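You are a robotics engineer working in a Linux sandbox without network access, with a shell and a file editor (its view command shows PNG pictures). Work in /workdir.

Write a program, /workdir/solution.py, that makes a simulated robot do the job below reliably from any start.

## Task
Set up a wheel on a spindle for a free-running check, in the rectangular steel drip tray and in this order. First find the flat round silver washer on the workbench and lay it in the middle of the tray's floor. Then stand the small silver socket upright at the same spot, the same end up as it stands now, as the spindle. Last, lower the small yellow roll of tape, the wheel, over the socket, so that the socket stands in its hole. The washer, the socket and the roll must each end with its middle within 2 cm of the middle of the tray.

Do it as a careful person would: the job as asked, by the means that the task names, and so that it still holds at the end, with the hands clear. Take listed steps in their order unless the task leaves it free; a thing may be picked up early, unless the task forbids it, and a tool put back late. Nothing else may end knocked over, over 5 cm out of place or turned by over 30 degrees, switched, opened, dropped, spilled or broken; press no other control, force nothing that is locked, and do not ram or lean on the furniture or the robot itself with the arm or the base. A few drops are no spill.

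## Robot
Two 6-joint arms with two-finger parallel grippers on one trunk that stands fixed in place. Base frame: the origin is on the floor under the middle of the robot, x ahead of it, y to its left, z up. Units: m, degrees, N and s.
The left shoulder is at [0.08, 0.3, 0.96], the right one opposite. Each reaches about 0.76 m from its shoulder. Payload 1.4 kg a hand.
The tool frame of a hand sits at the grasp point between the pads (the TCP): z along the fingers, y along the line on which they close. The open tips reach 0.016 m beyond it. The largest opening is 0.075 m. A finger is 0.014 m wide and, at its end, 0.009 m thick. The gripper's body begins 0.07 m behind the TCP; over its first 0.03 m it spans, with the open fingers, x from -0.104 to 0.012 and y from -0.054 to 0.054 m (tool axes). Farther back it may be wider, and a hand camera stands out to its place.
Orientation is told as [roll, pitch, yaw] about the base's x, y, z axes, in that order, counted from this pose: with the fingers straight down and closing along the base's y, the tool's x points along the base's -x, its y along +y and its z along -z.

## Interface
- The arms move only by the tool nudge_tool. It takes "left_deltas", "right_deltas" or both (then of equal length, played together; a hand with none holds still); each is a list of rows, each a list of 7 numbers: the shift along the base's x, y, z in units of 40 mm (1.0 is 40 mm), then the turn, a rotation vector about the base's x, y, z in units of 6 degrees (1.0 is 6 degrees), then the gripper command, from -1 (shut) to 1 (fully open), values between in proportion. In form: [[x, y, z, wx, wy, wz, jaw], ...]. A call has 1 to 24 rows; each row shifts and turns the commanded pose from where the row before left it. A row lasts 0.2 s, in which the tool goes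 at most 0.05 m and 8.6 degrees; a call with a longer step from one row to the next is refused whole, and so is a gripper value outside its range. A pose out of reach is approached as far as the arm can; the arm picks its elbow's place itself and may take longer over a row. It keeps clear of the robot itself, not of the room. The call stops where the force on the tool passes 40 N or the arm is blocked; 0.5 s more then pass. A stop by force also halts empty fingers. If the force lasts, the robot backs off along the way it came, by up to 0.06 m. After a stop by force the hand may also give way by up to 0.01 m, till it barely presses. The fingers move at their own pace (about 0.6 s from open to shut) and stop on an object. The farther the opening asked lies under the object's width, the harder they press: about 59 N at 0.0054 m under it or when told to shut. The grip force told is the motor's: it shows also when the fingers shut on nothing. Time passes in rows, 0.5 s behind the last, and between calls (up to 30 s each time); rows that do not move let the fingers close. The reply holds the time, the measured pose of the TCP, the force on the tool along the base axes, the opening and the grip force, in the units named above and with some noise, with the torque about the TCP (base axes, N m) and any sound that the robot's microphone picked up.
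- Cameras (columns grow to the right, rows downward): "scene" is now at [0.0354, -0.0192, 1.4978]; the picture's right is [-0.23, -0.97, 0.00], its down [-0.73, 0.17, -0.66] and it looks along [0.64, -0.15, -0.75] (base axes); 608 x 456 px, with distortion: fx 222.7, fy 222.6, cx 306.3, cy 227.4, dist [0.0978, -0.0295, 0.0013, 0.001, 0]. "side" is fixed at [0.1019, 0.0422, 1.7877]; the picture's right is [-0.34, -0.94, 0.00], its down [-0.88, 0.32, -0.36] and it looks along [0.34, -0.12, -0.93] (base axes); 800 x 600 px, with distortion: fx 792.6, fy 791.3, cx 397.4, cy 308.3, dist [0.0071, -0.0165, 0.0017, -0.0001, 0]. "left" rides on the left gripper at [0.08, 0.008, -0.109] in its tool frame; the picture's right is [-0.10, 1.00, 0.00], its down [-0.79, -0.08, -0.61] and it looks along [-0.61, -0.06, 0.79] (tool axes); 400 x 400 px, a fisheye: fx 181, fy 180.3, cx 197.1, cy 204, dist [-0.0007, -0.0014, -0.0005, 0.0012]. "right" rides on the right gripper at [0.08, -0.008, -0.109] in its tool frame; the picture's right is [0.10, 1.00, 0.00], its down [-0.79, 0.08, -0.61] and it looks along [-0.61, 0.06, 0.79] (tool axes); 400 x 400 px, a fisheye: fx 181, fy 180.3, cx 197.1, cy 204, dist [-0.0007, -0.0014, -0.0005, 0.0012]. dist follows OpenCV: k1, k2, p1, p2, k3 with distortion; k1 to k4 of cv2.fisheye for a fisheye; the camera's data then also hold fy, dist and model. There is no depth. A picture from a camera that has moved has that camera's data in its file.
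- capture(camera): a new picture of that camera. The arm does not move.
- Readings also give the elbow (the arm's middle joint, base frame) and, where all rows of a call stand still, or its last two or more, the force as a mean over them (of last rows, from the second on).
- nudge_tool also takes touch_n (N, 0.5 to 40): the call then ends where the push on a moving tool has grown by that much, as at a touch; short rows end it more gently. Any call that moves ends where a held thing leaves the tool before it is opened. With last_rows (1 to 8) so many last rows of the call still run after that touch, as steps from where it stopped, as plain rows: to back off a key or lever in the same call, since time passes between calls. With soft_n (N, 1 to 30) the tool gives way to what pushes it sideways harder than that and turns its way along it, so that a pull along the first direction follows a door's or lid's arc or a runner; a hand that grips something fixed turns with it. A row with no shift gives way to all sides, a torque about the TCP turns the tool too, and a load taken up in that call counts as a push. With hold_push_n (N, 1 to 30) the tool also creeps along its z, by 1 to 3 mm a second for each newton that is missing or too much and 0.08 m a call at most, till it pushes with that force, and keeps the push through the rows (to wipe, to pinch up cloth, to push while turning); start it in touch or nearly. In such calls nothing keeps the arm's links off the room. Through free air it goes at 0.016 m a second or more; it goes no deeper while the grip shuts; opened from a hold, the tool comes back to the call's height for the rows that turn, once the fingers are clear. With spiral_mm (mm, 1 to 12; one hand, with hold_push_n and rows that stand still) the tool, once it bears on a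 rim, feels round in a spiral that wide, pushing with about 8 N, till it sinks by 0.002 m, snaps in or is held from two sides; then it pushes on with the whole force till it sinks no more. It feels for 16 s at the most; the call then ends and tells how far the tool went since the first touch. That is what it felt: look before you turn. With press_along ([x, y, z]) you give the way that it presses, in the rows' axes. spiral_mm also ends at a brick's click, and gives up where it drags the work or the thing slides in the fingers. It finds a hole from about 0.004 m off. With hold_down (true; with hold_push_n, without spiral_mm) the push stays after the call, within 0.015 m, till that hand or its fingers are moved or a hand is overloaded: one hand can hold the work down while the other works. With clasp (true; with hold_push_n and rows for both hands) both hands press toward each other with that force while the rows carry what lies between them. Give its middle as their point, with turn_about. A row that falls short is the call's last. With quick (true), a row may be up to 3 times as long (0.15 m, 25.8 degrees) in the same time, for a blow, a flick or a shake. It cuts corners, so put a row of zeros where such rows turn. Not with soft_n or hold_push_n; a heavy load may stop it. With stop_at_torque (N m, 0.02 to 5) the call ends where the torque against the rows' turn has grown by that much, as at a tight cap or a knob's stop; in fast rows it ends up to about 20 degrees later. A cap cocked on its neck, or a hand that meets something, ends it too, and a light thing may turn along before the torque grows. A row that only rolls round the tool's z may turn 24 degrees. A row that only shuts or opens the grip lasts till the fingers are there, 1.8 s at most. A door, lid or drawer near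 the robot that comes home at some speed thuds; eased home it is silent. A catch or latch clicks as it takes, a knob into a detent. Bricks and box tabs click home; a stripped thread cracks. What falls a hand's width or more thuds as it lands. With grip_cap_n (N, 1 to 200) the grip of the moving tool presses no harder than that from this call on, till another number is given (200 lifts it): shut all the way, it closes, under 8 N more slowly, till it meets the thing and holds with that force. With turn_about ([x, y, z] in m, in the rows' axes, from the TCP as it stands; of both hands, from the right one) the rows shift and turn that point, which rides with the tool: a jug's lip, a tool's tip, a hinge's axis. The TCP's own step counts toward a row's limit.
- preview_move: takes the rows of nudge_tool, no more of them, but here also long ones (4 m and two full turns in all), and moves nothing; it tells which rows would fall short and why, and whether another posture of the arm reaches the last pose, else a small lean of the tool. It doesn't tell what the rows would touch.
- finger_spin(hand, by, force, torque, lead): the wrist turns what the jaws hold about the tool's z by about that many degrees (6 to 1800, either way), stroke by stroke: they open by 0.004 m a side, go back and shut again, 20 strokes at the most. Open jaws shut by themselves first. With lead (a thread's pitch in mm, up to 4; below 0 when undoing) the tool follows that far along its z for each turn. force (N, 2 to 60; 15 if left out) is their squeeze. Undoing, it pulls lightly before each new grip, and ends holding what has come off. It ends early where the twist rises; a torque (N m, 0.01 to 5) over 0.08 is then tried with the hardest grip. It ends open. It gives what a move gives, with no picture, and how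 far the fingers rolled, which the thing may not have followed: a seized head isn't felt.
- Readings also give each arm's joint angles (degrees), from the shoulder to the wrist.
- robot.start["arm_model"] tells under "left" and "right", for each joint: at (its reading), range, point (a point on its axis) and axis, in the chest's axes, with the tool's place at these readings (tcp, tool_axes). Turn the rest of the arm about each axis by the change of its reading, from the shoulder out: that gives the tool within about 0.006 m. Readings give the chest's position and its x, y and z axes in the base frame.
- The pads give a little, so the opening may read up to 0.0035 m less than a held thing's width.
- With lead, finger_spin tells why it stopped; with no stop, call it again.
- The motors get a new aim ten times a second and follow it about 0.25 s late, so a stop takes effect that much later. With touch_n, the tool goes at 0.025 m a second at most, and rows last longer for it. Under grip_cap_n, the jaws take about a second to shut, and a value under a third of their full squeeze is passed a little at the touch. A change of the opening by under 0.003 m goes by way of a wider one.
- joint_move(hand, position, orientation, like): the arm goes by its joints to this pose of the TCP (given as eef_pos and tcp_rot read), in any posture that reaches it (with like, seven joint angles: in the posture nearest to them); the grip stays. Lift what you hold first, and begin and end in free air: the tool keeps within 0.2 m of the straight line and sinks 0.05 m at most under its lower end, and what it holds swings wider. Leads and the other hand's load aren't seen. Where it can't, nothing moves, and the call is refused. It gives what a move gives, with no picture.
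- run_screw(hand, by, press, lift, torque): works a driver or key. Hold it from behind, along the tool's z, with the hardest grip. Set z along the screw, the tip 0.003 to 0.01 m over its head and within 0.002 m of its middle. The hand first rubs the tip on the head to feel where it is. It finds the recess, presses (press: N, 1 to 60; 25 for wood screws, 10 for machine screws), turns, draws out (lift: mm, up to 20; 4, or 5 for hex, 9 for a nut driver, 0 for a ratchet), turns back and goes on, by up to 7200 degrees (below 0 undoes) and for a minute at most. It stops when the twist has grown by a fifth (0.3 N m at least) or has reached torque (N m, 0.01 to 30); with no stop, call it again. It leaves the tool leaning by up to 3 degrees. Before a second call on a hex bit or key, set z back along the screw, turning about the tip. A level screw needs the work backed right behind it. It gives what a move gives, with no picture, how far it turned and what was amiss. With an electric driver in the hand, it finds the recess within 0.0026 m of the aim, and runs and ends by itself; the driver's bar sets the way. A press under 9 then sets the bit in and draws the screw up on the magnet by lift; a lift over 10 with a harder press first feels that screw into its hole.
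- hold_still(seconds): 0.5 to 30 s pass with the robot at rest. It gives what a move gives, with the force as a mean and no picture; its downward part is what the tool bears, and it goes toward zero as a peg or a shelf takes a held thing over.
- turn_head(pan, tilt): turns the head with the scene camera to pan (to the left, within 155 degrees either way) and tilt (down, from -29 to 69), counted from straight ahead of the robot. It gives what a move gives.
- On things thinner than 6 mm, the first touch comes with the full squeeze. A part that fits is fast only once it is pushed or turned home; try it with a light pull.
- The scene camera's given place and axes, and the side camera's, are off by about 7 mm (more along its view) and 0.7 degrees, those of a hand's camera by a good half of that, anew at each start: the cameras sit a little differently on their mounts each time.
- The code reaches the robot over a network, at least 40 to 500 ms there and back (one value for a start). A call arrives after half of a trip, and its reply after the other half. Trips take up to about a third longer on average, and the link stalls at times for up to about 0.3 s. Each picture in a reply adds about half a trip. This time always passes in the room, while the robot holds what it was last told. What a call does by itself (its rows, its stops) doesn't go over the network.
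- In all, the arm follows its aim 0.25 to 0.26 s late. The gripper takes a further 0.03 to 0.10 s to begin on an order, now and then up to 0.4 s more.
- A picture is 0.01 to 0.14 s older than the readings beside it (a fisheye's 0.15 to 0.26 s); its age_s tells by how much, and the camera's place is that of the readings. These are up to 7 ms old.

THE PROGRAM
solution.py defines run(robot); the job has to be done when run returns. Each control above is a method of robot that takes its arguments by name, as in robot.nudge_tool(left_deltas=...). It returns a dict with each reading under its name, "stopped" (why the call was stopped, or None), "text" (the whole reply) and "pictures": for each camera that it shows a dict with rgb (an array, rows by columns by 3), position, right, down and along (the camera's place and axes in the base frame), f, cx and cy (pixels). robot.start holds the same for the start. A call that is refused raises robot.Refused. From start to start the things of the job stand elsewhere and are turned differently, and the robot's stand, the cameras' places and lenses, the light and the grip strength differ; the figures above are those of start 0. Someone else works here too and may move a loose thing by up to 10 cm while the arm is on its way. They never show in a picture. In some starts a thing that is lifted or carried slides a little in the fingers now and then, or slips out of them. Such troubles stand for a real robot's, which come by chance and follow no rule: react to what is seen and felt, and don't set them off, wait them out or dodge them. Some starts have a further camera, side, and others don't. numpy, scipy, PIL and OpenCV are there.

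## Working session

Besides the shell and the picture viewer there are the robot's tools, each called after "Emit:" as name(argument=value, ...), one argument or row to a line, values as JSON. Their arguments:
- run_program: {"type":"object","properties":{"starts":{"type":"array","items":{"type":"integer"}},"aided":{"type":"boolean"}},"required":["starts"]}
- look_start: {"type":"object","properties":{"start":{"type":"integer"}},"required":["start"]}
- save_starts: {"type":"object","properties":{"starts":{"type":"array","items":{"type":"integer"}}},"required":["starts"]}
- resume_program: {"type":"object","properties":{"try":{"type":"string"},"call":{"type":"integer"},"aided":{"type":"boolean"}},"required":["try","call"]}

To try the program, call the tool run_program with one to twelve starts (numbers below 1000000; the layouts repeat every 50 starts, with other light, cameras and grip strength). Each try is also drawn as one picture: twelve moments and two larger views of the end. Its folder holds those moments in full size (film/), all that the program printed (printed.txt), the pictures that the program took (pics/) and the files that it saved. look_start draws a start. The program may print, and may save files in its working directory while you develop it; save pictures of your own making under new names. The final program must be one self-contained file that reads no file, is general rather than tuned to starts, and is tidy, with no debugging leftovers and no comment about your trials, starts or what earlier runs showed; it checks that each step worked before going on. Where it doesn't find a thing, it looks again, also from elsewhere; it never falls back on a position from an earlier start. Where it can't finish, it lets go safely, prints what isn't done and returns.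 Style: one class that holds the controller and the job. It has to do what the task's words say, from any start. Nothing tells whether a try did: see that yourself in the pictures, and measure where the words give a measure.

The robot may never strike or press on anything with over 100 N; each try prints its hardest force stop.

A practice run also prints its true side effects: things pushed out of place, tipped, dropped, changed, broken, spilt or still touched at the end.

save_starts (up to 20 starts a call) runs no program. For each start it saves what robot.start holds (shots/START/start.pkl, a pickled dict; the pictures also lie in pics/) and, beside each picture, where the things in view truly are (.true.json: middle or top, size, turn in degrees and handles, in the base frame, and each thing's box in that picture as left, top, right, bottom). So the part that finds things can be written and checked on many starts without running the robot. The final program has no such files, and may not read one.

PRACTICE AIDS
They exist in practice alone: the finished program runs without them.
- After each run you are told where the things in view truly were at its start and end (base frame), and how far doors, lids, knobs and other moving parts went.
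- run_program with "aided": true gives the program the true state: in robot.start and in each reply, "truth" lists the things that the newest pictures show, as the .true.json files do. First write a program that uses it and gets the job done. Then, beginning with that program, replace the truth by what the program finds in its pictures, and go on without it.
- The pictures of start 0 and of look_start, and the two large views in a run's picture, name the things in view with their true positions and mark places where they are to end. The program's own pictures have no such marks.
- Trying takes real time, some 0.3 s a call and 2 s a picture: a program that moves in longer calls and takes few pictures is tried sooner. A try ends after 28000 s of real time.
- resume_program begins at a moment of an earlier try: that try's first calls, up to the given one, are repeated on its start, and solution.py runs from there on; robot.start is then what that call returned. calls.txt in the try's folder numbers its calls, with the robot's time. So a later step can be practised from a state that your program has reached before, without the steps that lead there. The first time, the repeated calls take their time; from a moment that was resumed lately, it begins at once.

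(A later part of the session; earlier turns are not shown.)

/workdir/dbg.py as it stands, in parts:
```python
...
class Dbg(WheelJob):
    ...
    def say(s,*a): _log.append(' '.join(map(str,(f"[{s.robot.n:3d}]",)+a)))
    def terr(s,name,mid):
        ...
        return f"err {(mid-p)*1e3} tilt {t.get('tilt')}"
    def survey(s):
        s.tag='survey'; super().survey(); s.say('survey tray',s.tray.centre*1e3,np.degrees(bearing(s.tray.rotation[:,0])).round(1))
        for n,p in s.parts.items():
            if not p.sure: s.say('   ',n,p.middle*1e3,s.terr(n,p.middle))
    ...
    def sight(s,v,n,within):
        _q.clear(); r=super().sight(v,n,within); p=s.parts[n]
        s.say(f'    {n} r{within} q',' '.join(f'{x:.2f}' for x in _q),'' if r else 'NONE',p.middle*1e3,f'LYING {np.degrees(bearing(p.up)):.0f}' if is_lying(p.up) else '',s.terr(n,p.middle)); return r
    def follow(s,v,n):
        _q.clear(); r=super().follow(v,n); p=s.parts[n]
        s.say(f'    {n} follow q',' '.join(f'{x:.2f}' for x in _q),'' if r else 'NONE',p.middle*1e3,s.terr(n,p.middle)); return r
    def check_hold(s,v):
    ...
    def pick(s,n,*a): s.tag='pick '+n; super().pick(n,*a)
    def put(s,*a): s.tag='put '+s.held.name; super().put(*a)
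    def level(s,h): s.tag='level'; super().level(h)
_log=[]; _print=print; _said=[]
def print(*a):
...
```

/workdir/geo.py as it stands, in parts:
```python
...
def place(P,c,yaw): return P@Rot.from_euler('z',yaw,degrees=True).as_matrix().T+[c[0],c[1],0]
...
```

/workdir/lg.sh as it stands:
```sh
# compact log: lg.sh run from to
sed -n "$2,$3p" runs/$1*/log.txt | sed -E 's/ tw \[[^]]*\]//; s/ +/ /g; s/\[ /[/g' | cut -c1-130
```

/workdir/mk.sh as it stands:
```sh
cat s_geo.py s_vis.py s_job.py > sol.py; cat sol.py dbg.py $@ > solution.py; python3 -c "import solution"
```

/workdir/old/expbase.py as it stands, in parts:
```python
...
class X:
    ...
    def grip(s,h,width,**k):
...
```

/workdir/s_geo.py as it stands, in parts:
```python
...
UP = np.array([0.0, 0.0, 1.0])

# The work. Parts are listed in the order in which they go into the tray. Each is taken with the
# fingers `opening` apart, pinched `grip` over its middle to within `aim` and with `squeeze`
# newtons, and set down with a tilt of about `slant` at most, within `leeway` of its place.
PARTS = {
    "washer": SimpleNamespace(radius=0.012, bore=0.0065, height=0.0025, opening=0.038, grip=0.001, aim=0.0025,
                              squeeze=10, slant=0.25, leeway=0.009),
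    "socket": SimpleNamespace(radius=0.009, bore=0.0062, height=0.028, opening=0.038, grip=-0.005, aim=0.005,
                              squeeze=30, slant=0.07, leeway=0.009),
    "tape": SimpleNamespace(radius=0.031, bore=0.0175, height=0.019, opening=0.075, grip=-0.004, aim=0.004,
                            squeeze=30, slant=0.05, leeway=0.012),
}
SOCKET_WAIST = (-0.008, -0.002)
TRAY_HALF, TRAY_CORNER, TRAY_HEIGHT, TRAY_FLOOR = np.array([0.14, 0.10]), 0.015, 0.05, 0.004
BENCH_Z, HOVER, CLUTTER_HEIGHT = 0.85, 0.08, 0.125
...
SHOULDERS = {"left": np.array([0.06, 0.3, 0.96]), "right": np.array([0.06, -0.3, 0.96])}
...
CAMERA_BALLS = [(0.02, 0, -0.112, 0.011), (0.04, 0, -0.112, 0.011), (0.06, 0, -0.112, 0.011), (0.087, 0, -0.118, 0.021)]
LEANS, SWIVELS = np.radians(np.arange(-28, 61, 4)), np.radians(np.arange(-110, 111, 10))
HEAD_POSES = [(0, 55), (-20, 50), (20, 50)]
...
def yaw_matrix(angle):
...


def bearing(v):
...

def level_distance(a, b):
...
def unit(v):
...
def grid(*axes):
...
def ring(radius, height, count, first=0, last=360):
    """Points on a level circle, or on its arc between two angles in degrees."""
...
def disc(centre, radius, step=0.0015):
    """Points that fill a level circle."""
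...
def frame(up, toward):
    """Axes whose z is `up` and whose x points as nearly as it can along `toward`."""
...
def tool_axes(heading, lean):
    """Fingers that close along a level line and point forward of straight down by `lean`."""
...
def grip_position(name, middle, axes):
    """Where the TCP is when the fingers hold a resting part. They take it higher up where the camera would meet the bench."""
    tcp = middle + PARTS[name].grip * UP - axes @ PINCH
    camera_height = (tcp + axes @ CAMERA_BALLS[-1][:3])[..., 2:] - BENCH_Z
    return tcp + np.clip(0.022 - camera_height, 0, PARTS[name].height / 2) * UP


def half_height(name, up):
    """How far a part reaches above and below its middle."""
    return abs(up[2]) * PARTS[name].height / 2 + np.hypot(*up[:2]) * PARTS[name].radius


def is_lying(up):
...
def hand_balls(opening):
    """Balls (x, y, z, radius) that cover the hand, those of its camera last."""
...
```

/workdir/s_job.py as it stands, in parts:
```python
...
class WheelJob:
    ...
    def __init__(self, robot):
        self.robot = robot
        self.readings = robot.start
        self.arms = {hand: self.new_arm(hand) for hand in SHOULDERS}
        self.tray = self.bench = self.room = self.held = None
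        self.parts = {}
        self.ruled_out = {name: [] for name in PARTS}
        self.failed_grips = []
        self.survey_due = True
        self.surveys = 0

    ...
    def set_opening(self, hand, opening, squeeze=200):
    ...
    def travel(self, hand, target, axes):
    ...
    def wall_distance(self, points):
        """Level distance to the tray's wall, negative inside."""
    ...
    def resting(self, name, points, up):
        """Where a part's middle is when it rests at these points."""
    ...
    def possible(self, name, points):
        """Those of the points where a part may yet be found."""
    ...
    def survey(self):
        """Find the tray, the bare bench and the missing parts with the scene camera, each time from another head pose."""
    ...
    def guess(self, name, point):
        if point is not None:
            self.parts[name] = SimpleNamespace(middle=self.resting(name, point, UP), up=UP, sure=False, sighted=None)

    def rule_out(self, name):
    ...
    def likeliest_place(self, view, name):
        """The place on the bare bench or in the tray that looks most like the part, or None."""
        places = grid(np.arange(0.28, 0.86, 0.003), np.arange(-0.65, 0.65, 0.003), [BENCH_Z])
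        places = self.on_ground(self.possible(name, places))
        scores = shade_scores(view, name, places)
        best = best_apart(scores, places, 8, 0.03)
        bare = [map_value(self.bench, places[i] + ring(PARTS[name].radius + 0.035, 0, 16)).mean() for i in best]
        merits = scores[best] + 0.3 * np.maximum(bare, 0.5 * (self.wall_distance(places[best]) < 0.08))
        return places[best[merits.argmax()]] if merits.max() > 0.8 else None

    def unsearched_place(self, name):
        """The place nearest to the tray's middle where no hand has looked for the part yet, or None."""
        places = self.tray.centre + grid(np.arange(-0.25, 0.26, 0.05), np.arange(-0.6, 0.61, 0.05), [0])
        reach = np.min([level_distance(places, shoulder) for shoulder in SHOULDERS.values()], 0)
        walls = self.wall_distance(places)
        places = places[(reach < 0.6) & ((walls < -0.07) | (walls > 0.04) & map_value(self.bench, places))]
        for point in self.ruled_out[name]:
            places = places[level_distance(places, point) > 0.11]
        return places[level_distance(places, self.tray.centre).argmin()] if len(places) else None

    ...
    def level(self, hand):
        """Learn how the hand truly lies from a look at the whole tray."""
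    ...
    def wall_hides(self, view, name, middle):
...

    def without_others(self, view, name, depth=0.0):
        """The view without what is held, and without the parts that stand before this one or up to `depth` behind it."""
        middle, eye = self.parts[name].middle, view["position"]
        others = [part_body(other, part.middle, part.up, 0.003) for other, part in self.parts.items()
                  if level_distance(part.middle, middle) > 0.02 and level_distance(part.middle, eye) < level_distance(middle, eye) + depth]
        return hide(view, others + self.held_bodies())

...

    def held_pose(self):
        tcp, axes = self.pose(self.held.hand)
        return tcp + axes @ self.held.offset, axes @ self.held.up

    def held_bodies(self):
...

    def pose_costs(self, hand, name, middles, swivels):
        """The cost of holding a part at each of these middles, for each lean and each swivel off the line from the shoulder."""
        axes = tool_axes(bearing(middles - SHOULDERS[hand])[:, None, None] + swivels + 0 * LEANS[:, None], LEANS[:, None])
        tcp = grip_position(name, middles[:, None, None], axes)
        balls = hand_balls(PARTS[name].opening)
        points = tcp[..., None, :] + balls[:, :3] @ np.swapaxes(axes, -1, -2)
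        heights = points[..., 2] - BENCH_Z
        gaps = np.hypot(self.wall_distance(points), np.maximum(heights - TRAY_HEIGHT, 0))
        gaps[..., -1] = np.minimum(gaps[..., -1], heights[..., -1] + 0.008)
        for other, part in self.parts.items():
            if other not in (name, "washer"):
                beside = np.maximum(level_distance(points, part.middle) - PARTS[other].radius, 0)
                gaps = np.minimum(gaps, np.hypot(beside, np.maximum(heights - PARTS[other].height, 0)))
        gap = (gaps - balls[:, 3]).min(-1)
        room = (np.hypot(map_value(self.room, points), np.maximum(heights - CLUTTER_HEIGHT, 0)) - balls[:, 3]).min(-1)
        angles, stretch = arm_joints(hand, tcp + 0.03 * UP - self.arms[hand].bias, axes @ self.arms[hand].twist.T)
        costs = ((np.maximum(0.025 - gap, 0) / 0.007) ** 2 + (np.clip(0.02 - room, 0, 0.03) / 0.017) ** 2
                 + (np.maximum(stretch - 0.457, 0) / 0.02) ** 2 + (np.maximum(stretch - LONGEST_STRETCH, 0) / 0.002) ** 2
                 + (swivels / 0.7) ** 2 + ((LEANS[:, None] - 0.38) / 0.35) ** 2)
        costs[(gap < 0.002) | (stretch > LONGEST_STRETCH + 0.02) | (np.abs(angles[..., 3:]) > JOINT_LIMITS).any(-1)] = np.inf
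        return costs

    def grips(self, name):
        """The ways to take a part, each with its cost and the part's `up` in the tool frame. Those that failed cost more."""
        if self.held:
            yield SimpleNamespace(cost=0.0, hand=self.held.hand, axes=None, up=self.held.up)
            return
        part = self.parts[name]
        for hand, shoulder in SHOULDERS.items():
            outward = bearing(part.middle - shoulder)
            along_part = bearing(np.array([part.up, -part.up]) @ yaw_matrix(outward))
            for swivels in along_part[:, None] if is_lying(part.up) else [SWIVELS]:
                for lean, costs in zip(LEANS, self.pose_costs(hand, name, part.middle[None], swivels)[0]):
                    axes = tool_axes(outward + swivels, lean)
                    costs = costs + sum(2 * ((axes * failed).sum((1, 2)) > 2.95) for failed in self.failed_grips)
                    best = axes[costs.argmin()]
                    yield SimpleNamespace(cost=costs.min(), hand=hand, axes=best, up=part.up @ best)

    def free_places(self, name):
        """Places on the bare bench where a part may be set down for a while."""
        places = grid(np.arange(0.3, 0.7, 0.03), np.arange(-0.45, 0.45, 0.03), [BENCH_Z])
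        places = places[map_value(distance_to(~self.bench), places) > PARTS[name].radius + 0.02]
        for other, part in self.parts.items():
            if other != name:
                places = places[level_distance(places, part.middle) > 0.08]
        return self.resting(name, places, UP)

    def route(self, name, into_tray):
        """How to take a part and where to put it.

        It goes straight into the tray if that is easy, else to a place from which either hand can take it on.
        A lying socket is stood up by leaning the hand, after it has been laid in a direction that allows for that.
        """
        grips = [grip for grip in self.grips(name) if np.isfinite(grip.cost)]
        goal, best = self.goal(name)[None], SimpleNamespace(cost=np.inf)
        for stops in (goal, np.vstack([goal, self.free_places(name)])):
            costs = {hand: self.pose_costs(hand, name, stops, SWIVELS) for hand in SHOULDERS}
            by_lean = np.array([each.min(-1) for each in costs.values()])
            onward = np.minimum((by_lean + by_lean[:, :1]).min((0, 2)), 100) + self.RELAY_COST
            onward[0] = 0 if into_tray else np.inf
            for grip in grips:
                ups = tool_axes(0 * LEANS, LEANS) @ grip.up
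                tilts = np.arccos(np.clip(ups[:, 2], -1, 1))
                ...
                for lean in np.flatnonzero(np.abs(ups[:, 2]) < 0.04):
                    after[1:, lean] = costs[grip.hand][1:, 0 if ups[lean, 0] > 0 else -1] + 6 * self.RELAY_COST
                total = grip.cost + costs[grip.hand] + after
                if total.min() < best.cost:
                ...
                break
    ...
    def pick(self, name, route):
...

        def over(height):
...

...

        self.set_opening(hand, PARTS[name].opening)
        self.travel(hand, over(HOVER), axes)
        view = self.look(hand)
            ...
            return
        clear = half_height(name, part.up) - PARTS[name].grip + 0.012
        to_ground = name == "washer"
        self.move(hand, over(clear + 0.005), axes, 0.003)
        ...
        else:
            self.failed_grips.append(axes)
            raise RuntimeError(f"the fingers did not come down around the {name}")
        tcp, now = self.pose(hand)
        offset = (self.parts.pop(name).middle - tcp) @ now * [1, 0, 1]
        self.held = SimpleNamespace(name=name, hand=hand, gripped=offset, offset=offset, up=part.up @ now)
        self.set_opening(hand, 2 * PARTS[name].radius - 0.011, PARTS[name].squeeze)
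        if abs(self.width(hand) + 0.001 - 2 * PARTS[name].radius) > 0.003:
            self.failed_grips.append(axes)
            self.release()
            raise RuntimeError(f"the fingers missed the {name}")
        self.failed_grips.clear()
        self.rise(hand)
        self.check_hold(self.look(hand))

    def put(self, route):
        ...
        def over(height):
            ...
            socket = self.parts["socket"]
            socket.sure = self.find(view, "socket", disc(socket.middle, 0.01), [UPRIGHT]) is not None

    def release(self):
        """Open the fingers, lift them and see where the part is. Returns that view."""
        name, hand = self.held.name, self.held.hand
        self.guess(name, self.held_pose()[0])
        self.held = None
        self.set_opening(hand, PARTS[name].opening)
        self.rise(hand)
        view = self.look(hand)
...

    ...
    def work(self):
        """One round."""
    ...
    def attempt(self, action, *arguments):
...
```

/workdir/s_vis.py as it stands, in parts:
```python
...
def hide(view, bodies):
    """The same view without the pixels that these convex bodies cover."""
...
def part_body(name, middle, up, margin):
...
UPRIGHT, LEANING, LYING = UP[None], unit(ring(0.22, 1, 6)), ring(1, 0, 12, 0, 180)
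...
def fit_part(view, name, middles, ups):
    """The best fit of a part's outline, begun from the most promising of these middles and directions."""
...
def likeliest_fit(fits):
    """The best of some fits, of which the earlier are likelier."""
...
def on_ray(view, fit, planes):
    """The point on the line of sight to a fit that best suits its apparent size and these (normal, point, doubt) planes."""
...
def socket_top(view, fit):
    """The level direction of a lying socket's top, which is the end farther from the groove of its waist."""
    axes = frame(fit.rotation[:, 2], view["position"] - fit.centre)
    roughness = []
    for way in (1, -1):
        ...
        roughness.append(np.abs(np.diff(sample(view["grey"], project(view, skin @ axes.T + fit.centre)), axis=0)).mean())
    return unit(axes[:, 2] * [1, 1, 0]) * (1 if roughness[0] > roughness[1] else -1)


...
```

```bash
cd /workdir && mkdir -p old/v2 && cp s_geo.py s_vis.py s_job.py dbg.py old/v2/ && python3 - <<'E'
import re
def sub(f,a,b,n=1):
    s=open(f).read(); assert s.count(a)==n,(f,a,s.count(a)); open(f,'w').write(s.replace(a,b))
g='s_geo.py'
sub(g,'''# The work. Parts are listed in the order in which they go into the tray. Each is taken with the
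# fingers `opening` apart, pinched `grip` over its middle to within `aim` and with `squeeze`
# newtons, and set down with a tilt of about `slant` at most, within `leeway` of its place.''',
'''# The work. Parts are listed in the order in which they go into the tray. The fingers open `spare`
# wider than a part and pinch it `grip` over its middle, to within `aim` and with `squeeze` newtons.
# It is set down with a tilt of about `slant` at most, within `leeway` of its place.''')
sub(g,'opening=0.038, grip=0.001','spare=0.014, grip=0.001')
sub(g,'opening=0.038, grip=-0.005','spare=0.02, grip=-0.005')
sub(g,'opening=0.075, grip','spare=0.013, grip')
sub(g,'SOCKET_WAIST = (-0.008, -0.002)','SOCKET_WAIST = (-0.01, -0.002)')
sub(g,'np.arange(-28, 61, 4)','np.arange(-32, 61, 4)')
sub(g,'''    return tcp + np.clip(0.022 - camera_height, 0, PARTS[name].height / 2) * UP


def half_height(name, up):
    """How far a part reaches above and below its middle."""
    return abs(up[2]) * PARTS[name].height / 2 + np.hypot(*up[:2]) * PARTS[name].radius
''','''    room_above = np.maximum(2 * (middle[..., 2:] - BENCH_Z) - 0.014, 0)
    return tcp + np.clip(0.022 - camera_height, 0, room_above) * UP


def half_height(name, up):
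    """How far a part reaches above and below its middle."""
    return abs(up[2]) * PARTS[name].height / 2 + np.hypot(*up[:2]) * PARTS[name].radius


def seated(up):
    """A part's `up` in the tool frame, once the pads have squared it by its ends or by its side."""
    return unit(up * ([0, 1, 0] if abs(up[1]) > 0.7 else [1, 0, 1]))


def span(name, up):
    """How wide a part is between the pads, given its `up` in the tool frame."""
    return PARTS[name].height if abs(up[1]) > 0.7 else 2 * PARTS[name].radius
''')
v='s_vis.py'
sub(v,'''    """The level direction of a lying socket's top, which is the end farther from the groove of its waist."""
    axes = frame(fit.rotation[:, 2], view["position"] - fit.centre)
''','''    """A vector toward a lying socket's top, the end farther from the groove of its waist. The longer it is, the surer."""
    axis, toward = fit.rotation[:, 2], unit(view["position"] - fit.centre)
    axes = frame(axis, toward)
''')
sub(v,'''    return unit(axes[:, 2] * [1, 1, 0]) * (1 if roughness[0] > roughness[1] else -1)''',
'''    return axis * (1 - (axis @ toward) ** 2) * (roughness[0] - roughness[1]) / (sum(roughness) + 1e-6)''')
j='s_job.py'
sub(j,'''        self.parts = {}
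''','''        self.parts, self.last_seen = {}, {}
''')
sub(j,'up=UP, sure=False, sighted=None)','up=UP, sure=False,\n                                               sighted=None, top_hints=np.zeros(3))')
sub(j,'''        merits = scores[best] + 0.3 * np.maximum(bare, 0.5 * (self.wall_distance(places[best]) < 0.08))
''','''        merits = scores[best] + 0.3 * np.maximum(bare, 0.5 * (self.wall_distance(places[best]) < 0.08))
        if name in self.last_seen:
            merits -= 0.5 * level_distance(places[best], self.last_seen[name])
''')
sub(j,'''        """The place nearest to the tray's middle where no hand has looked for the part yet, or None."""''',
'''        """Of the places where no hand has looked for a part yet, the nearest to where it was last seen, or None."""''')
sub(j,'''        return places[level_distance(places, self.tray.centre).argmin()] if len(places) else None''',
'''        return min(places, key=lambda place: level_distance(place, self.last_seen.get(name, self.tray.centre)), default=None)''')
s=open(j).read()
a=s.index('    def without_others'); b=s.index('    def held_pose')
s=s[:a]+'''    def without_others(self, view, name):
        """The view without what is held, the other silver part, and the roll if it stands in front."""
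        middle, eye = self.parts[name].middle, view["position"]
        others = [part_body(other, part.middle, part.up, 0.003) for other, part in self.parts.items()
                  if level_distance(part.middle, middle) > 0.02
                  and ("tape" not in (name, other) or level_distance(part.middle, eye) < level_distance(middle, eye))]
        return hide(view, others + self.held_bodies())

    def find(self, view, name, points, attitudes):
        """The best fit of a part that rests at one of these points. The first attitude is the likeliest."""
        scales = np.array([1.0] if view["tray_seen"] else [0.84, 0.92, 1, 1.08, 1.16])[:, None, None]

        def fit_for(ups):
            middles = view["position"] + scales * (self.resting(name, points, ups[0]) - view["position"])
            return fit_part(view, name, middles.reshape(-1, 3), ups)

        return likeliest_fit(map(fit_for, attitudes))

    def locate(self, view, name, fit, planes):
        """Put a part where a fit shows it. It rests on the ground, so what its height is off by is the hand's error."""
        part, arm, axis = self.parts[name], self.arms[view["hand"]], fit.rotation[:, 2]
        part.up = UP
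        if is_lying(axis):
            part.top_hints = socket_top(view, fit) + part.top_hints * (level_distance(fit.centre, part.middle) < 0.03)
            part.up = unit(axis * [1, 1, 0]) * np.copysign(1, axis @ part.top_hints)
        rest = self.resting(name, fit.centre, part.up)
        middle = on_ray(view, fit, planes + [(UP, rest, view["doubt"])])
        error = (middle - rest) * UP
        arm.bias, part.middle, part.sighted = arm.bias - error, middle - error, part.sighted - error
        self.last_seen[name] = part.middle

    def sight(self, view, name, within):
        """Look for a part within that distance of where it is expected, and then farther off. Returns whether it is seen."""
        part, view = self.parts[name], self.without_others(view, name)
        near, attitudes = disc(part.middle, within), [UPRIGHT, LEANING, LYING] if name == "socket" else [UPRIGHT]
        fit = self.find(view, name, near, attitudes)
        if fit.quality < 0.45:
            wider = self.find(view, name, np.vstack([near, self.possible(name, disc(part.middle, 0.13, 0.002))]), attitudes)
            fit = wider if wider.quality > max(fit.quality + 0.08, 0.41) else fit
        if fit.quality < (0.28 if within < 0.02 else 0.35):
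            return False
        part.sighted, part.sure = np.array([view["position"], fit.centre]), True
        self.locate(view, name, fit, [])
        return True

    def follow(self, view, name):
        """Measure a part from nearer by, crossing this line of sight with the first. Returns whether it is still there."""
        part, view = self.parts[name], self.without_others(view, name)
        if self.wall_hides(view, name, part.middle):
            return True
        sight_axes = frame(unit(view["position"] - part.middle), UP).T
        windows = [grid(across, across, range(-18, 19, 6)) / 1000 for across in (range(-4, 5), range(-11, 12))]
        fit = likeliest_fit(fit_part(view, name, part.middle + shifts @ sight_axes, [part.up]) for shifts in windows)
        if fit.quality > 0.35:
            eye, seen = part.sighted
            self.locate(view, name, fit, [(frame(unit(eye - seen), UP)[:, 0], seen, 0.002)])
        return fit.quality > 0.35

'''+s[b:]
open(j,'w').write(s)
sub(j,'''    def pose_costs(self, hand, name, middles, swivels):''','''    def pose_costs(self, hand, name, middles, swivels, width):''')
sub(j,'balls = hand_balls(PARTS[name].opening)','balls = hand_balls(width + PARTS[name].spare)')
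s=open(j).read()
a=s.index('        part = self.parts[name]\n        for hand, shoulder'); b=s.index('    def free_places')
s=s[:a]+'''        part = self.parts[name]
        for hand, shoulder in SHOULDERS.items():
            outward = bearing(part.middle - shoulder)
            square_to_part = bearing(ring(1, 0, 4, -45, 315) @ yaw_matrix(outward - bearing(part.up)))
            for swivels in square_to_part[:, None] if is_lying(part.up) else [SWIVELS]:
                width = span(name, part.up @ yaw_matrix(outward + swivels[0]))
                for lean, costs in zip(LEANS, self.pose_costs(hand, name, part.middle[None], swivels, width)[0]):
                    axes = tool_axes(outward + swivels, lean)
                    costs = costs + sum(2 * ((axes * failed).sum((1, 2)) > 2.95) for failed in self.failed_grips)
                    best = axes[costs.argmin()]
                    yield SimpleNamespace(cost=costs.min(), hand=hand, axes=best, up=part.up @ best)

'''+s[b:]
open(j,'w').write(s)
sub(j,'costs = {hand: self.pose_costs(hand, name, stops, SWIVELS) for hand in SHOULDERS}','costs = {hand: self.pose_costs(hand, name, stops, SWIVELS, 2 * PARTS[name].radius) for hand in SHOULDERS}')
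sub(j,'''                    after[1:, lean] = costs[grip.hand][1:, 0 if ups[lean, 0] > 0 else -1] + 6 * self.RELAY_COST
''','''                    pointing = bearing(yaw_matrix(SWIVELS) @ ups[lean])
                    after[1:, lean] = by_lean[:, 1:, :1].min(0) + (pointing / 0.7) ** 2 + 6 * self.RELAY_COST
''')
sub(j,'''        self.set_opening(hand, PARTS[name].opening)
        self.travel(hand, over(HOVER), axes)''','''        width = span(name, part.up @ axes)
        self.set_opening(hand, width + PARTS[name].spare)
        self.travel(hand, over(HOVER), axes)''')
sub(j,'''            return
        clear = half_height''','''            return
        self.failed_grips.append(axes)
        clear = half_height''')
sub(j,'''            self.failed_grips.append(axes)
            raise RuntimeError(f"the fingers did''','''            raise RuntimeError(f"the fingers did''')
sub(j,'''up=part.up @ now)
        self.set_opening(hand, 2 * PARTS[name].radius - 0.011, PARTS[name].squeeze)
        if abs(self.width(hand) + 0.001 - 2 * PARTS[name].radius) > 0.003:
            self.failed_grips.append(axes)
''','''up=seated(part.up @ now))
        self.set_opening(hand, width - 0.011, PARTS[name].squeeze)
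        if abs(self.width(hand) + 0.001 - width) > 0.003:
''')
sub(j,'''        self.failed_grips.clear()
''','''        self.failed_grips, self.ruled_out[name] = [], []
''')
sub(j,'''[UPRIGHT]) is not None''','''[UPRIGHT]).quality > 0.3''')
sub(j,'''        name, hand = self.held.name, self.held.hand
        self.guess(name, self.held_pose()[0])
        self.held = None
        self.set_opening(hand, PARTS[name].opening)
''','''        name, hand, width = self.held.name, self.held.hand, span(self.held.name, self.held.up)
        self.guess(name, self.held_pose()[0])
        self.held = None
        self.set_opening(hand, width + PARTS[name].spare)
''')
sub('dbg.py','''    def put(s,*a): s.tag='put '+s.held.name; super().put(*a)''','''    def put(s,*a):
        s.tag='put '+s.held.name; super().put(*a); s.say('  put done q',' '.join(f'{x:.2f}' for x in _q))''')
sub('dbg.py',"f'LYING {np.degrees(bearing(p.up)):.0f}' if is_lying(p.up) else '',s.terr(n,p.middle)); return r","s.lying(p),s.terr(n,p.middle)); return r")
sub('dbg.py',"'' if r else 'NONE',p.middle*1e3,s.terr(n,p.middle)); return r","'' if r else 'NONE',p.middle*1e3,s.lying(p),s.terr(n,p.middle)); return r")
sub('dbg.py',"    def survey(s):","    def lying(s,p): return f'LYING {np.degrees(bearing(p.up)):.0f} ({p.top_hints@p.up:.2f})' if is_lying(p.up) else ''\n    def survey(s):")
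E
sh mk.sh && python3 - <<'E'
import sys; sys.path.insert(0,'/workdir')
from sol import *
up=yaw_matrix(0.7)[:,0]; outward=0.2
print(bearing(ring(1, 0, 4, -45, 315) @ yaw_matrix(outward - bearing(up)))+outward)
E
```

```text
[ 0.7         2.27079633 -2.44159265 -0.87079633]
```

```bash
cd /workdir && cat > x_up.py <<'E'
class Exp(Dbg):
    ROUNDS=30
    def run(s):
        s.survey(); n='socket'; h='left' if s.parts[n].middle[1]>0 else 'right'; s.level(h)
        rng=np.random.default_rng(int(s.tray.centre[0]*1e5))
        back=rng.random()<0.5; sw=rng.uniform(-1.5,1.5); first,second=(-24,48) if back else (48,-24)
        for _ in range(4):
            p=s.parts[n]; out=bearing(p.middle-SHOULDERS[h])
            c=s.pose_costs(h,n,p.middle[None],SWIVELS,0.018)[0][list(np.degrees(LEANS).round()).index(first)]
            s.attempt(s.pick,n,SimpleNamespace(hand=h,pick_axes=tool_axes(out+SWIVELS[c.argmin()],np.radians(first))))
            if s.held: break
        P=s.free_places(n); C=s.pose_costs(h,n,P,np.array([sw]),0.018)[:,list(np.degrees(LEANS).round()).index(second),0]
        place=P[(C+rng.random(len(P))*3).argmin()]
        out=bearing(place-SHOULDERS[h])
        s.attempt(s.put,SimpleNamespace(hand=h,put_axes=tool_axes(out+sw,np.radians(second)),place=place,into_tray=False))
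        print('laid toward',np.degrees(out+sw+np.pi*back).round(),'swivel',np.degrees(sw).round(),back,place)
        super().run()
Dbg=Exp
E
sh mk.sh x_up.py
```

```text
(no output)
```

Emit:
run_program(
  starts=[0,3,10,14,16,20],
  aided=true,
)

```text
start 0: the program ran to its end; ended at 273 s after 177 calls; force stops 0; side effects: none; picture: runs/019_start0/film.png
truly, at the start (base frame, m): washer middle [0.5, -0.319, 0.851], turned 8.0 degrees; drip tray top [0.472, -0.105, 0.854], turned 83.0 degrees; socket middle [0.573, 0.161, 0.864], turned 10.0 degrees; insulating tape middle [0.457, 0.182, 0.859], turned -55.0 degrees; drip tray middle [0.472, -0.105, 0.875], turned 83.0 degrees; sponge middle [0.69, 0.37, 0.866]; filter bowl middle [0.69, 0.225, 0.91], turned -90.0 degrees; metal sleeve middle [0.69, -0.185, 0.905], turned -78.0 degrees; scouring pad middle [0.695, -0.405, 0.855]; filter bowl middle [0.8, 0.24, 0.91], turned -90.0 degrees; steel parts dish middle [0.75, 0.51, 0.871], turned -90.0 degrees; metal sleeve middle [0.75, -0.275, 0.905], turned -88.0 degrees
truly, at the end (base frame, m): washer middle [0.472, -0.108, 0.855], turned 38.0 degrees; drip tray top [0.472, -0.105, 0.854], turned 83.0 degrees; socket middle [0.472, -0.107, 0.871], turned -25.0 degrees; insulating tape middle [0.473, -0.108, 0.863], turned -66.0 degrees
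truly, parts that move: tare key slides from 0 (shut) to 2 (open) mm: -0 at the start, -0 to -0 on the way, -0 at the end; sander trigger turns from 0 (shut) to 6 (open) degrees: -0 at the start, -0 to -0 on the way, -0 at the end
laid toward 209.0 swivel 14.0 True [ 0.5  0.4  0.9]
The wheel is on its spindle.

start 3: the program ran to its end; ended at 257 s after 173 calls; force stops 0; side effects: none; picture: runs/019_start3/film.png
truly, at the start (base frame, m): washer middle [0.577, -0.336, 0.851], turned 159.0 degrees; drip tray top [0.523, -0.051, 0.854], turned 84.0 degrees; socket middle [0.503, 0.172, 0.864], turned 143.0 degrees; insulating tape middle [0.443, 0.251, 0.859], turned -90.0 degrees; filter bowl middle [0.74, 0.325, 0.91], turned -90.0 degrees; drip tray middle [0.523, -0.051, 0.875], turned 84.0 degrees; sponge middle [0.74, 0.47, 0.866]; dust cap middle [0.77, -0.58, 0.858], turned -90.0 degrees; filter housing middle [0.805, 0.115, 0.995], turned -86.0 degrees
truly, at the end (base frame, m): washer middle [0.524, -0.051, 0.855], turned 172.0 degrees; drip tray top [0.523, -0.051, 0.854], turned 84.0 degrees; socket middle [0.522, -0.051, 0.871], turned 93.0 degrees; insulating tape middle [0.526, -0.054, 0.863], turned -97.0 degrees
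truly, parts that move: tare key slides from 0 (shut) to 2 (open) mm: -0 at the start, -0 to -0 on the way, -0 at the end; sander trigger turns from 0 (shut) to 6 (open) degrees: -0 at the start, -0 to -0 on the way, -0 at the end
laid toward 137.0 swivel -58.0 True [ 0.5  0.4  0.9]
The wheel is on its spindle.

start 10: the program ran to its end; ended at 254 s after 177 calls; force stops 0; side effects: none; picture: runs/019_start10/film.png
truly, at the start (base frame, m): washer middle [0.533, -0.33, 0.851], turned -69.0 degrees; drip tray top [0.473, -0.013, 0.854], turned -68.0 degrees; socket middle [0.449, 0.269, 0.864], turned 103.0 degrees; insulating tape middle [0.527, 0.246, 0.859], turned 119.0 degrees; filter bowl middle [0.69, 0.325, 0.91], turned -90.0 degrees; drip tray middle [0.473, -0.013, 0.875], turned -68.0 degrees; sponge middle [0.69, 0.47, 0.866]; dust cap middle [0.72, -0.58, 0.858], turned -90.0 degrees; filter bowl middle [0.8, 0.34, 0.91], turned -90.0 degrees; filter housing middle [0.755, 0.115, 0.995], turned -86.0 degrees; scouring pad middle [0.695, -0.305, 0.855]; nut middle [0.742, 0.59, 0.868], turned -50.0 degrees
truly, at the end (base frame, m): washer middle [0.479, -0.014, 0.855], turned -51.0 degrees; drip tray top [0.473, -0.013, 0.854], turned -68.0 degrees; socket middle [0.478, -0.015, 0.871], turned 64.0 degrees; insulating tape middle [0.476, -0.013, 0.863], turned 89.0 degrees
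truly, parts that move: tare key slides from 0 (shut) to 2 (open) mm: -0 at the start, -0 to -0 on the way, -0 at the end; sander trigger turns from 0 (shut) to 6 (open) degrees: -0 at the start, -0 to -0 on the way, -0 at the end
laid toward 248.0 swivel 49.0 True [ 0.5  0.4  0.9]
The wheel is on its spindle.

start 14: the program ran to its end; ended at 240 s after 153 calls; force stops 0; side effects: none; picture: runs/019_start14/film.png
truly, at the start (base frame, m): washer middle [0.496, -0.346, 0.851], turned 112.0 degrees; drip tray top [0.424, -0.105, 0.854], turned 92.0 degrees; socket middle [0.546, 0.228, 0.864], turned 106.0 degrees; insulating tape middle [0.466, 0.191, 0.859], turned 124.0 degrees; filter bowl middle [0.64, 0.325, 0.91], turned -90.0 degrees; sponge middle [0.64, 0.47, 0.866]; dust cap middle [0.67, -0.58, 0.858], turned -90.0 degrees; filter bowl middle [0.75, 0.34, 0.91], turned -90.0 degrees; filter housing middle [0.705, 0.115, 0.995], turned -86.0 degrees; scouring pad middle [0.645, -0.305, 0.855]; drip tray middle [0.424, -0.105, 0.875], turned 92.0 degrees; nut middle [0.692, 0.59, 0.868], turned -50.0 degrees; steel parts dish middle [0.7, 0.61, 0.871], turned -90.0 degrees; nut middle [0.692, 0.628, 0.868], turned -90.0 degrees; nut middle [0.712, 0.609, 0.868], turned -70.0 degrees
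truly, at the end (base frame, m): washer middle [0.43, -0.106, 0.855], turned 131.0 degrees; drip tray top [0.424, -0.105, 0.854], turned 91.0 degrees; socket middle [0.432, -0.109, 0.871], turned 171.0 degrees; insulating tape middle [0.429, -0.105, 0.863], turned 128.0 degrees; sponge middle [0.64, 0.47, 0.866]; dust cap middle [0.67, -0.58, 0.858], turned -90.0 degrees
truly, parts that move: sander trigger turns from 0 (shut) to 6 (open) degrees: -0 at the start, -0 to -0 on the way, -0 at the end
laid toward 116.0 swivel -53.0 True [ 0.4  0.2  0.9]
The wheel is on its spindle.

start 16: the program ran to its end; ended at 334 s after 178 calls; force stops 0; side effects: none; picture: runs/019_start16/film.png
truly, at the start (base frame, m): washer middle [0.464, -0.249, 0.851], turned -107.0 degrees; drip tray top [0.481, -0.019, 0.854], turned 78.0 degrees; socket middle [0.532, 0.318, 0.864], turned 14.0 degrees; insulating tape middle [0.443, 0.231, 0.859], turned -31.0 degrees; drip tray middle [0.481, -0.019, 0.875], turned 78.0 degrees; filter bowl middle [0.69, 0.375, 0.91], turned -90.0 degrees; scouring pad middle [0.695, -0.255, 0.855]; sponge middle [0.69, 0.52, 0.866]; filter housing middle [0.755, 0.165, 0.995], turned -86.0 degrees; dust cap middle [0.72, -0.53, 0.858], turned -90.0 degrees; metal sleeve middle [0.75, -0.125, 0.905], turned -88.0 degrees; metal sleeve middle [0.69, -0.035, 0.905], turned -78.0 degrees; filter bowl middle [0.8, 0.39, 0.91], turned -90.0 degrees
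truly, at the end (base frame, m): washer middle [0.48, -0.021, 0.855], turned -75.0 degrees; drip tray top [0.481, -0.019, 0.854], turned 78.0 degrees; socket middle [0.479, -0.019, 0.871], turned -57.0 degrees; insulating tape middle [0.481, -0.019, 0.863], turned -48.0 degrees
truly, parts that move: sander trigger turns from 0 (shut) to 6 (open) degrees: -0 at the start, -0 to -0 on the way, -0 at the end
laid toward 173.0 swivel -24.0 True [ 0.5  0.4  0.9]
Setback: the washer is no longer where it was.
The wheel is on its spindle.

start 20: the program ran to its end; ended at 572 s after 434 calls; force stops 0; side effects: none; picture: runs/019_start20/film.png
truly, at the start (base frame, m): washer middle [0.418, -0.4, 0.851], turned 40.0 degrees; drip tray top [0.49, -0.129, 0.854], turned -83.0 degrees; socket middle [0.503, 0.18, 0.864], turned -132.0 degrees; insulating tape middle [0.431, 0.252, 0.859], turned 88.0 degrees; filter bowl middle [0.69, 0.275, 0.91], turned -90.0 degrees; sponge middle [0.69, 0.42, 0.866]; dust cap middle [0.72, -0.63, 0.858], turned -90.0 degrees; scouring pad middle [0.695, -0.355, 0.855]; drip tray middle [0.49, -0.129, 0.875], turned -83.0 degrees
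truly, at the end (base frame, m): washer middle [0.49, -0.131, 0.855], turned 65.0 degrees; drip tray top [0.49, -0.129, 0.854], turned -83.0 degrees; socket middle [0.494, -0.131, 0.871], turned -160.0 degrees; insulating tape middle [0.494, -0.132, 0.863], turned 43.0 degrees
laid toward 65.0 swivel 60.0 False [ 0.4  0.3  0.9]
Setback: the fingers did not come down around the socket.
Setback: the fingers did not come down around the socket.
The wheel is on its spindle.
```

```bash
cd /workdir && for s in 0 3 10 14 16 20; do echo == $s; grep -E "route|LYING|shut|Setback|laid|put done" runs/019_start$s/log.txt | sed -E 's/ tw \[[^]]*\]//; s/ +/ /g; s/\[ /[/g' | cut -c1-150; done
```

```text
== 0
[29] shut: w 18.5 F 28.0
[48] socket r0.015 q 0.19 0.19 0.37 0.43 0.49 0.59 [500.5 423.7 859.0] LYING -156 (0.08) err [2.0 -0.8 1.0] tilt 90
[48] put done q 0.19 0.19 0.37 0.43 0.49 0.59
laid toward 209.0 swivel 14.0 True [0.5 0.4 0.9]
[48] route washer right cost 0.1 head/lean -13/24 25/24 tray
[52] route washer right cost 0.1 head/lean -13/24 25/24 tray
[66] shut: w 22.5 F 13.1
[68] route washer right cost 0.0 head/lean - 25/24 tray
[78] put done q 0.75
[78] route socket left cost 26.5 head/lean 24/48 55/-32 RELAY [420.0 270.0 864.0]
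[82] socket r0.04 q 0.46 0.51 0.58 [493.3 420.0 859.0] LYING -157 (0.01) err [-5.2 -4.6 1.0] tilt 90
[85] socket follow q 0.59 [501.0 422.2 859.0] LYING -156 (0.04) err [2.5 -2.3 1.0] tilt 90
[90] socket follow q 0.56 [503.6 423.4 859.0] LYING -155 (0.03) err [5.1 -1.1 1.0] tilt 90
[91] shut: w 18.7 F 25.6
[93] route socket left cost 24.2 head/lean - 55/-32 RELAY [420.0 270.0 864.0]
[110] put done q 0.74
[110] route socket left cost 1.3 head/lean -6/36 -25/36 tray
[121] shut: w 17.3 F 28.3
[123] route socket left cost 2.8 head/lean - -25/40 tray
[142] put done q 0.64
[142] route tape left cost 4.2 head/lean -17/40 -25/40 tray
[152] shut: w 60.2 F 28.5
[154] route tape left cost 3.4 head/lean - -25/40 tray
[175] put done q 0.62 0.57
== 3
[21] shut: w 15.9 F 27.6
[40] socket r0.015 q 0.42 0.45 0.60 [505.2 416.8 859.0] LYING 140 (0.06) err [0.3 -1.6 1.0] tilt 90
[40] put done q 0.42 0.45 0.60
laid toward 137.0 swivel -58.0 True [0.5 0.4 0.9]
[40] route washer right cost 0.8 head/lean -5/32 7/32 tray
[44] route washer right cost 0.7 head/lean -5/28 7/32 tray
[69] shut: w 22.5 F 13.9
[71] route washer right cost 0.6 head/lean - 7/32 tray
[83] put done q 0.76
[83] route socket left cost 32.2 head/lean -40/48 98/-32 RELAY [480.0 360.0 864.0]
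[88] socket r0.04 q 0.38 0.40 0.56 [504.5 415.7 859.0] LYING 142 (0.09) err [-0.4 -2.8 1.0] tilt 90
[90] socket follow q 0.64 [503.5 417.5 859.0] LYING 140 (0.16) err [-1.4 -1.0 1.0] tilt 90
[95] socket follow q 0.66 [504.4 419.2 859.0] LYING 141 (0.16) err [-0.5 0.7 1.0] tilt 90
[96] shut: w 18.2 F 28.3
[98] route socket left cost 27.7 head/lean - 98/-32 RELAY [480.0 360.0 864.0]
[112] put done q 0.70
[112] route socket left cost 2.3 head/lean 8/40 -26/40 tray
[123] shut: w 16.1 F 27.6
[125] route socket left cost 1.5 head/lean - -26/40 tray
[143] put done q 0.60
[143] route tape left cost 3.0 head/lean -8/40 -16/40 tray
[152] shut: w 59.9 F 28.0
[154] route tape left cost 2.3 head/lean - -16/40 tray
[171] put done q 0.70 0.58
== 10
[22] shut: w 17.6 F 30.2
[39] socket r0.015 q 0.33 0.38 0.53 [484.2 445.5 859.0] LYING -110 (0.16) err [1.3 7.9 1.0] tilt 90
[39] put done q 0.33 0.38 0.53
laid toward 248.0 swivel 49.0 True [0.5 0.4 0.9]
[39] route washer right cost 0.1 head/lean -5/24 34/24 tray
[42] route washer right cost 0.1 head/lean -5/24 34/24 tray
[65] shut: w 22.5 F 12.2
[67] route washer right cost 0.2 head/lean - 24/24 tray
[79] put done q 0.53
[79] route socket left cost 27.9 head/lean 70/48 70/-32 RELAY [420.0 300.0 864.0]
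[83] socket r0.04 q 0.38 0.37 0.52 [485.6 444.9 859.0] LYING -112 (0.24) err [2.7 7.3 1.0] tilt 90
[85] socket follow q 0.57 [483.3 442.1 859.0] LYING -109 (0.27) err [0.3 4.5 1.0] tilt 90
[91] socket follow q 0.68 [482.9 444.1 859.0] LYING -109 (0.28) err [0.0 6.5 1.0] tilt 90
[92] shut: w 18.4 F 31.3
[94] route socket left cost 23.6 head/lean - 70/-32 RELAY [420.0 300.0 864.0]
[109] put done q 0.71
[109] route socket left cost 0.2 head/lean -0/28 -37/28 tray
[120] shut: w 17.9 F 26.4
[122] route socket left cost 0.1 head/lean - -37/28 tray
[141] put done q 0.74
[141] route tape left cost 0.3 head/lean -7/28 -37/28 tray
[155] shut: w 60.8 F 32.0
[157] route tape left cost 0.1 head/lean - -37/28 tray
[176] put done q 0.69 0.74
== 14
[28] shut: w 17.4 F 28.7
[47] socket r0.015 q 0.46 0.40 0.53 [364.8 245.0 859.0] LYING 115 (0.06) err [-3.4 19.0 1.0] tilt 90
[47] put done q 0.46 0.40 0.53
laid toward 116.0 swivel -53.0 True [0.4 0.2 0.9]
[47] route washer right cost 0.0 head/lean -7/24 28/24 tray
[50] route washer right cost 0.0 head/lean -7/24 28/24 tray
[76] shut: w 22.5 F 13.9
[78] route washer right cost 0.0 head/lean - 28/24 tray
[91] put done q 0.70
[91] route socket left cost 25.8 head/lean 115/-28 -18/60 tray
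[95] socket r0.04 q 0.44 0.39 0.55 [365.0 231.4 859.0] LYING 115 (0.28) err [2.5 6.4 1.0] tilt 90
[97] socket follow q 0.56 [362.6 235.3 859.0] LYING 115 (0.73) err [0.1 10.2 1.0] tilt 90
[103] socket follow q 0.61 [362.2 237.3 859.0] LYING 116 (1.00) err [-0.3 12.2 1.0] tilt 90
[104] shut: w 18.5 F 28.6
[106] route socket left cost 9.8 head/lean - -18/60 tray
[121] put done q 0.42 0.39 0.35 0.42 0.39 0.35
[121] route tape left cost 3.2 head/lean -15/36 -8/36 tray
[131] shut: w 59.7 F 25.9
[133] route tape left cost 2.1 head/lean - -8/36 tray
[151] put done q 0.64 0.58
== 16
[21] shut: w 18.4 F 28.7
[39] socket r0.015 q 0.36 0.28 0.51 [523.9 455.3 859.0] LYING -8 (0.00) err [-5.0 -1.8 -0.0] tilt 93
[39] put done q 0.36 0.28 0.51
laid toward 173.0 swivel -24.0 True [0.5 0.4 0.9]
[39] route washer right cost 0.2 head/lean 7/24 34/24 tray
[42] route washer right cost 0.7 head/lean 7/24 44/28 tray
Setback: the washer is no longer where it was.
[47] route washer right cost 1.1 head/lean -13/24 44/28 tray
[51] route washer right cost 0.9 head/lean -13/24 44/28 tray
[65] shut: w 20.0 F 9.8
[67] route washer right cost 0.9 head/lean - 44/28 tray
[77] put done q 0.74
[77] route socket left cost 52.8 head/lean -8/24 5/24 RELAY [390.0 330.0 864.0]
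[81] socket r0.04 q 0.34 0.43 0.52 [529.2 449.7 859.0] LYING 173 (0.17) err [0.3 -7.4 -0.0] tilt 93
[81] route socket left cost 27.0 head/lean -7/48 75/-32 RELAY [390.0 330.0 864.0]
[84] socket r0.04 q 0.28 0.28 0.52 [521.9 452.1 859.0] LYING 174 (0.20) err [-6.9 -5.0 -0.0] tilt 93
[86] socket follow q 0.61 [526.1 452.6 859.0] LYING 175 (0.27) err [-2.8 -4.5 -0.0] tilt 93
[92] socket follow q 0.54 0.54 [536.7 450.9 859.0] LYING 177 (0.28) err [7.8 -6.2 -0.0] tilt 93
[100] socket follow q 0.56 [534.4 450.8 859.0] LYING 176 (0.28) err [5.5 -6.3 -0.0] tilt 93
[101] shut: w 18.5 F 25.1
[103] route socket left cost 24.3 head/lean - 75/-32 RELAY [390.0 330.0 864.0]
[118] put done q 0.50 0.62
[118] route socket left cost 0.7 head/lean 5/32 -37/32 tray
[129] shut: w 18.0 F 28.6
[131] route socket left cost 0.3 head/lean - -37/32 tray
[147] put done q 0.63
[147] route tape left cost 0.6 head/lean -10/32 -27/32 tray
[158] shut: w 60.2 F 25.8
[160] route tape left cost 0.4 head/lean - -27/32 tray
[177] put done q 0.66 0.60
== 20
[35] shut: w 16.2 F 27.5
[51] socket r0.015 q 0.39 0.49 0.56 [414.5 336.8 859.0] LYING 69 (0.21) err [-6.4 -5.5 1.0] tilt 90
[51] put done q 0.39 0.49 0.56
laid toward 65.0 swivel 60.0 False [0.4 0.3 0.9]
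[51] route washer right cost 0.0 head/lean -17/20 21/20 tray
[55] route washer right cost 0.0 head/lean -17/20 21/20 tray
[79] shut: w 22.5 F 11.8
[81] route washer right cost 0.0 head/lean - 21/20 tray
[92] put done q 0.63
[92] route socket left cost 18.3 head/lean 69/-28 -15/60 tray
[96] socket r0.04 q 0.30 0.43 0.48 [412.7 333.2 859.0] LYING 70 (0.64) err [-8.2 -9.1 1.0] tilt 90
[98] socket follow q 0.61 [414.8 332.3 859.0] LYING 69 (1.09) err [-6.1 -10.0 1.0] tilt 90
[108] socket follow q 0.64 [416.2 331.3 859.0] LYING 70 (1.43) err [-4.6 -11.0 1.0] tilt 90
[120] socket follow q 0.65 [416.9 332.0 859.0] LYING 69 (1.79) err [-4.0 -10.3 1.0] tilt 90
[131] socket follow q 0.62 [416.5 331.3 859.0] LYING 69 (2.04) err [-4.4 -10.9 1.0] tilt 90
[143] socket follow q 0.62 [416.6 331.8 859.0] LYING 69 (2.37) err [-4.3 -10.5 1.0] tilt 90
Setback: the fingers did not come down around the socket.
[144] route socket left cost 20.4 head/lean 69/-28 -15/60 tray
[148] socket r0.04 q 0.42 0.40 0.52 [412.9 336.4 859.0] LYING 69 (2.73) err [-7.9 -5.8 1.0] tilt 90
[151] socket follow q 0.65 [415.6 333.1 859.0] LYING 70 (3.15) err [-5.2 -9.2 1.0] tilt 90
[160] socket follow q 0.64 [416.3 331.4 859.0] LYING 70 (3.48) err [-4.6 -10.9 1.0] tilt 90
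[171] socket follow q 0.63 [416.3 331.6 859.0] LYING 69 (3.71) err [-4.5 -10.7 1.0] tilt 90
[182] socket follow q 0.64 [416.1 331.4 859.0] LYING 70 (4.05) err [-4.7 -10.9 1.0] tilt 90
[195] socket follow q 0.61 [416.8 331.9 859.0] LYING 69 (4.37) err [-4.1 -10.4 1.0] tilt 90
Setback: the fingers did not come down around the socket.
[196] route socket left cost 22.4 head/lean 69/-28 -15/60 tray
[199] socket r0.04 q 0.40 0.44 0.56 [412.7 336.1 859.0] LYING 69 (4.84) err [-8.1 -6.2 1.0] tilt 90
[201] socket follow q 0.62 [415.3 333.4 859.0] LYING 69 (5.29) err [-5.6 -8.9 1.0] tilt 90
[211] socket follow q 0.60 [416.0 332.5 859.0] LYING 70 (5.64) err [-4.9 -9.7 1.0] tilt 90
[224] socket follow q 0.60 [416.5 331.0 859.0] LYING 69 (6.02) err [-4.4 -11.3 1.0] tilt 90
[237] socket follow q 0.65 [416.2 331.7 859.0] LYING 69 (6.38) err [-4.7 -10.6 1.0] tilt 90
[249] socket follow q 0.64 [416.4 332.1 859.0] LYING 69 (6.65) err [-4.5 -10.2 1.0] tilt 90
Setback: the fingers did not come down around the socket.
[250] route socket left cost 24.4 head/lean 69/-28 -15/60 tray
[254] socket r0.04 q 0.38 0.41 0.53 [413.2 336.0 859.0] LYING 69 (7.09) err [-7.7 -6.3 1.0] tilt 90
[256] socket follow q 0.62 [414.9 332.7 859.0] LYING 70 (7.55) err [-6.0 -9.5 1.0] tilt 90
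[266] socket follow q 0.62 [416.3 331.8 859.0] LYING 70 (7.93) err [-4.5 -10.5 1.0] tilt 90
[278] socket follow q 0.62 [417.6 332.5 859.0] LYING 70 (8.30) err [-3.3 -9.7 1.0] tilt 90
[291] socket follow q 0.64 [415.9 331.6 859.0] LYING 70 (8.64) err [-5.0 -10.7 1.0] tilt 90
[304] socket follow q 0.60 [416.6 331.0 859.0] LYING 69 (9.02) err [-4.2 -11.3 1.0] tilt 90
Setback: the fingers did not come down around the socket.
[305] route socket left cost 26.4 head/lean 69/-28 -15/60 tray
[309] socket r0.04 q 0.40 0.41 0.57 [413.1 336.3 859.0] LYING 70 (9.50) err [-7.7 -6.0 1.0] tilt 90
[311] socket follow q 0.66 [415.0 334.1 859.0] LYING 71 (9.96) err [-5.9 -8.2 1.0] tilt 90
[322] socket follow q 0.61 [415.8 331.2 859.0] LYING 70 (10.35) err [-5.1 -11.1 1.0] tilt 90
[335] socket follow q 0.65 [416.1 331.1 859.0] LYING 69 (10.63) err [-4.8 -11.2 1.0] tilt 90
[346] socket follow q 0.64 [416.3 331.8 859.0] LYING 70 (10.97) err [-4.6 -10.5 1.0] tilt 90
[359] socket follow q 0.66 [416.5 331.6 859.0] LYING 70 (11.25) err [-4.4 -10.7 1.0] tilt 90
Setback: the fingers did not come down around the socket.
[360] route socket left cost 28.4 head/lean 70/-28 -15/60 tray
[363] socket r0.04 q 0.35 0.44 0.59 [413.0 336.1 859.0] LYING 69 (11.74) err [-7.9 -6.2 1.0] tilt 90
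[366] socket follow q 0.66 [415.0 333.0 859.0] LYING 70 (12.26) err [-5.9 -9.3 1.0] tilt 90
[376] socket follow q 0.59 [416.5 331.4 859.0] LYING 70 (12.66) err [-4.4 -10.9 1.0] tilt 90
[377] shut: w 18.5 F 27.0
[379] route socket left cost 9.6 head/lean - -15/60 tray
[394] put done q 0.50 0.47 0.39
[394] route tape right cost 1.8 head/lean 52/36 10/36 tray
[401] route tape right cost 2.8 head/lean 54/40 10/40 tray
[414] shut: w 60.9 F 27.1
[416] route tape right cost 1.6 head/lean - 10/40 tray
[433] put done q 0.70 0.47
```

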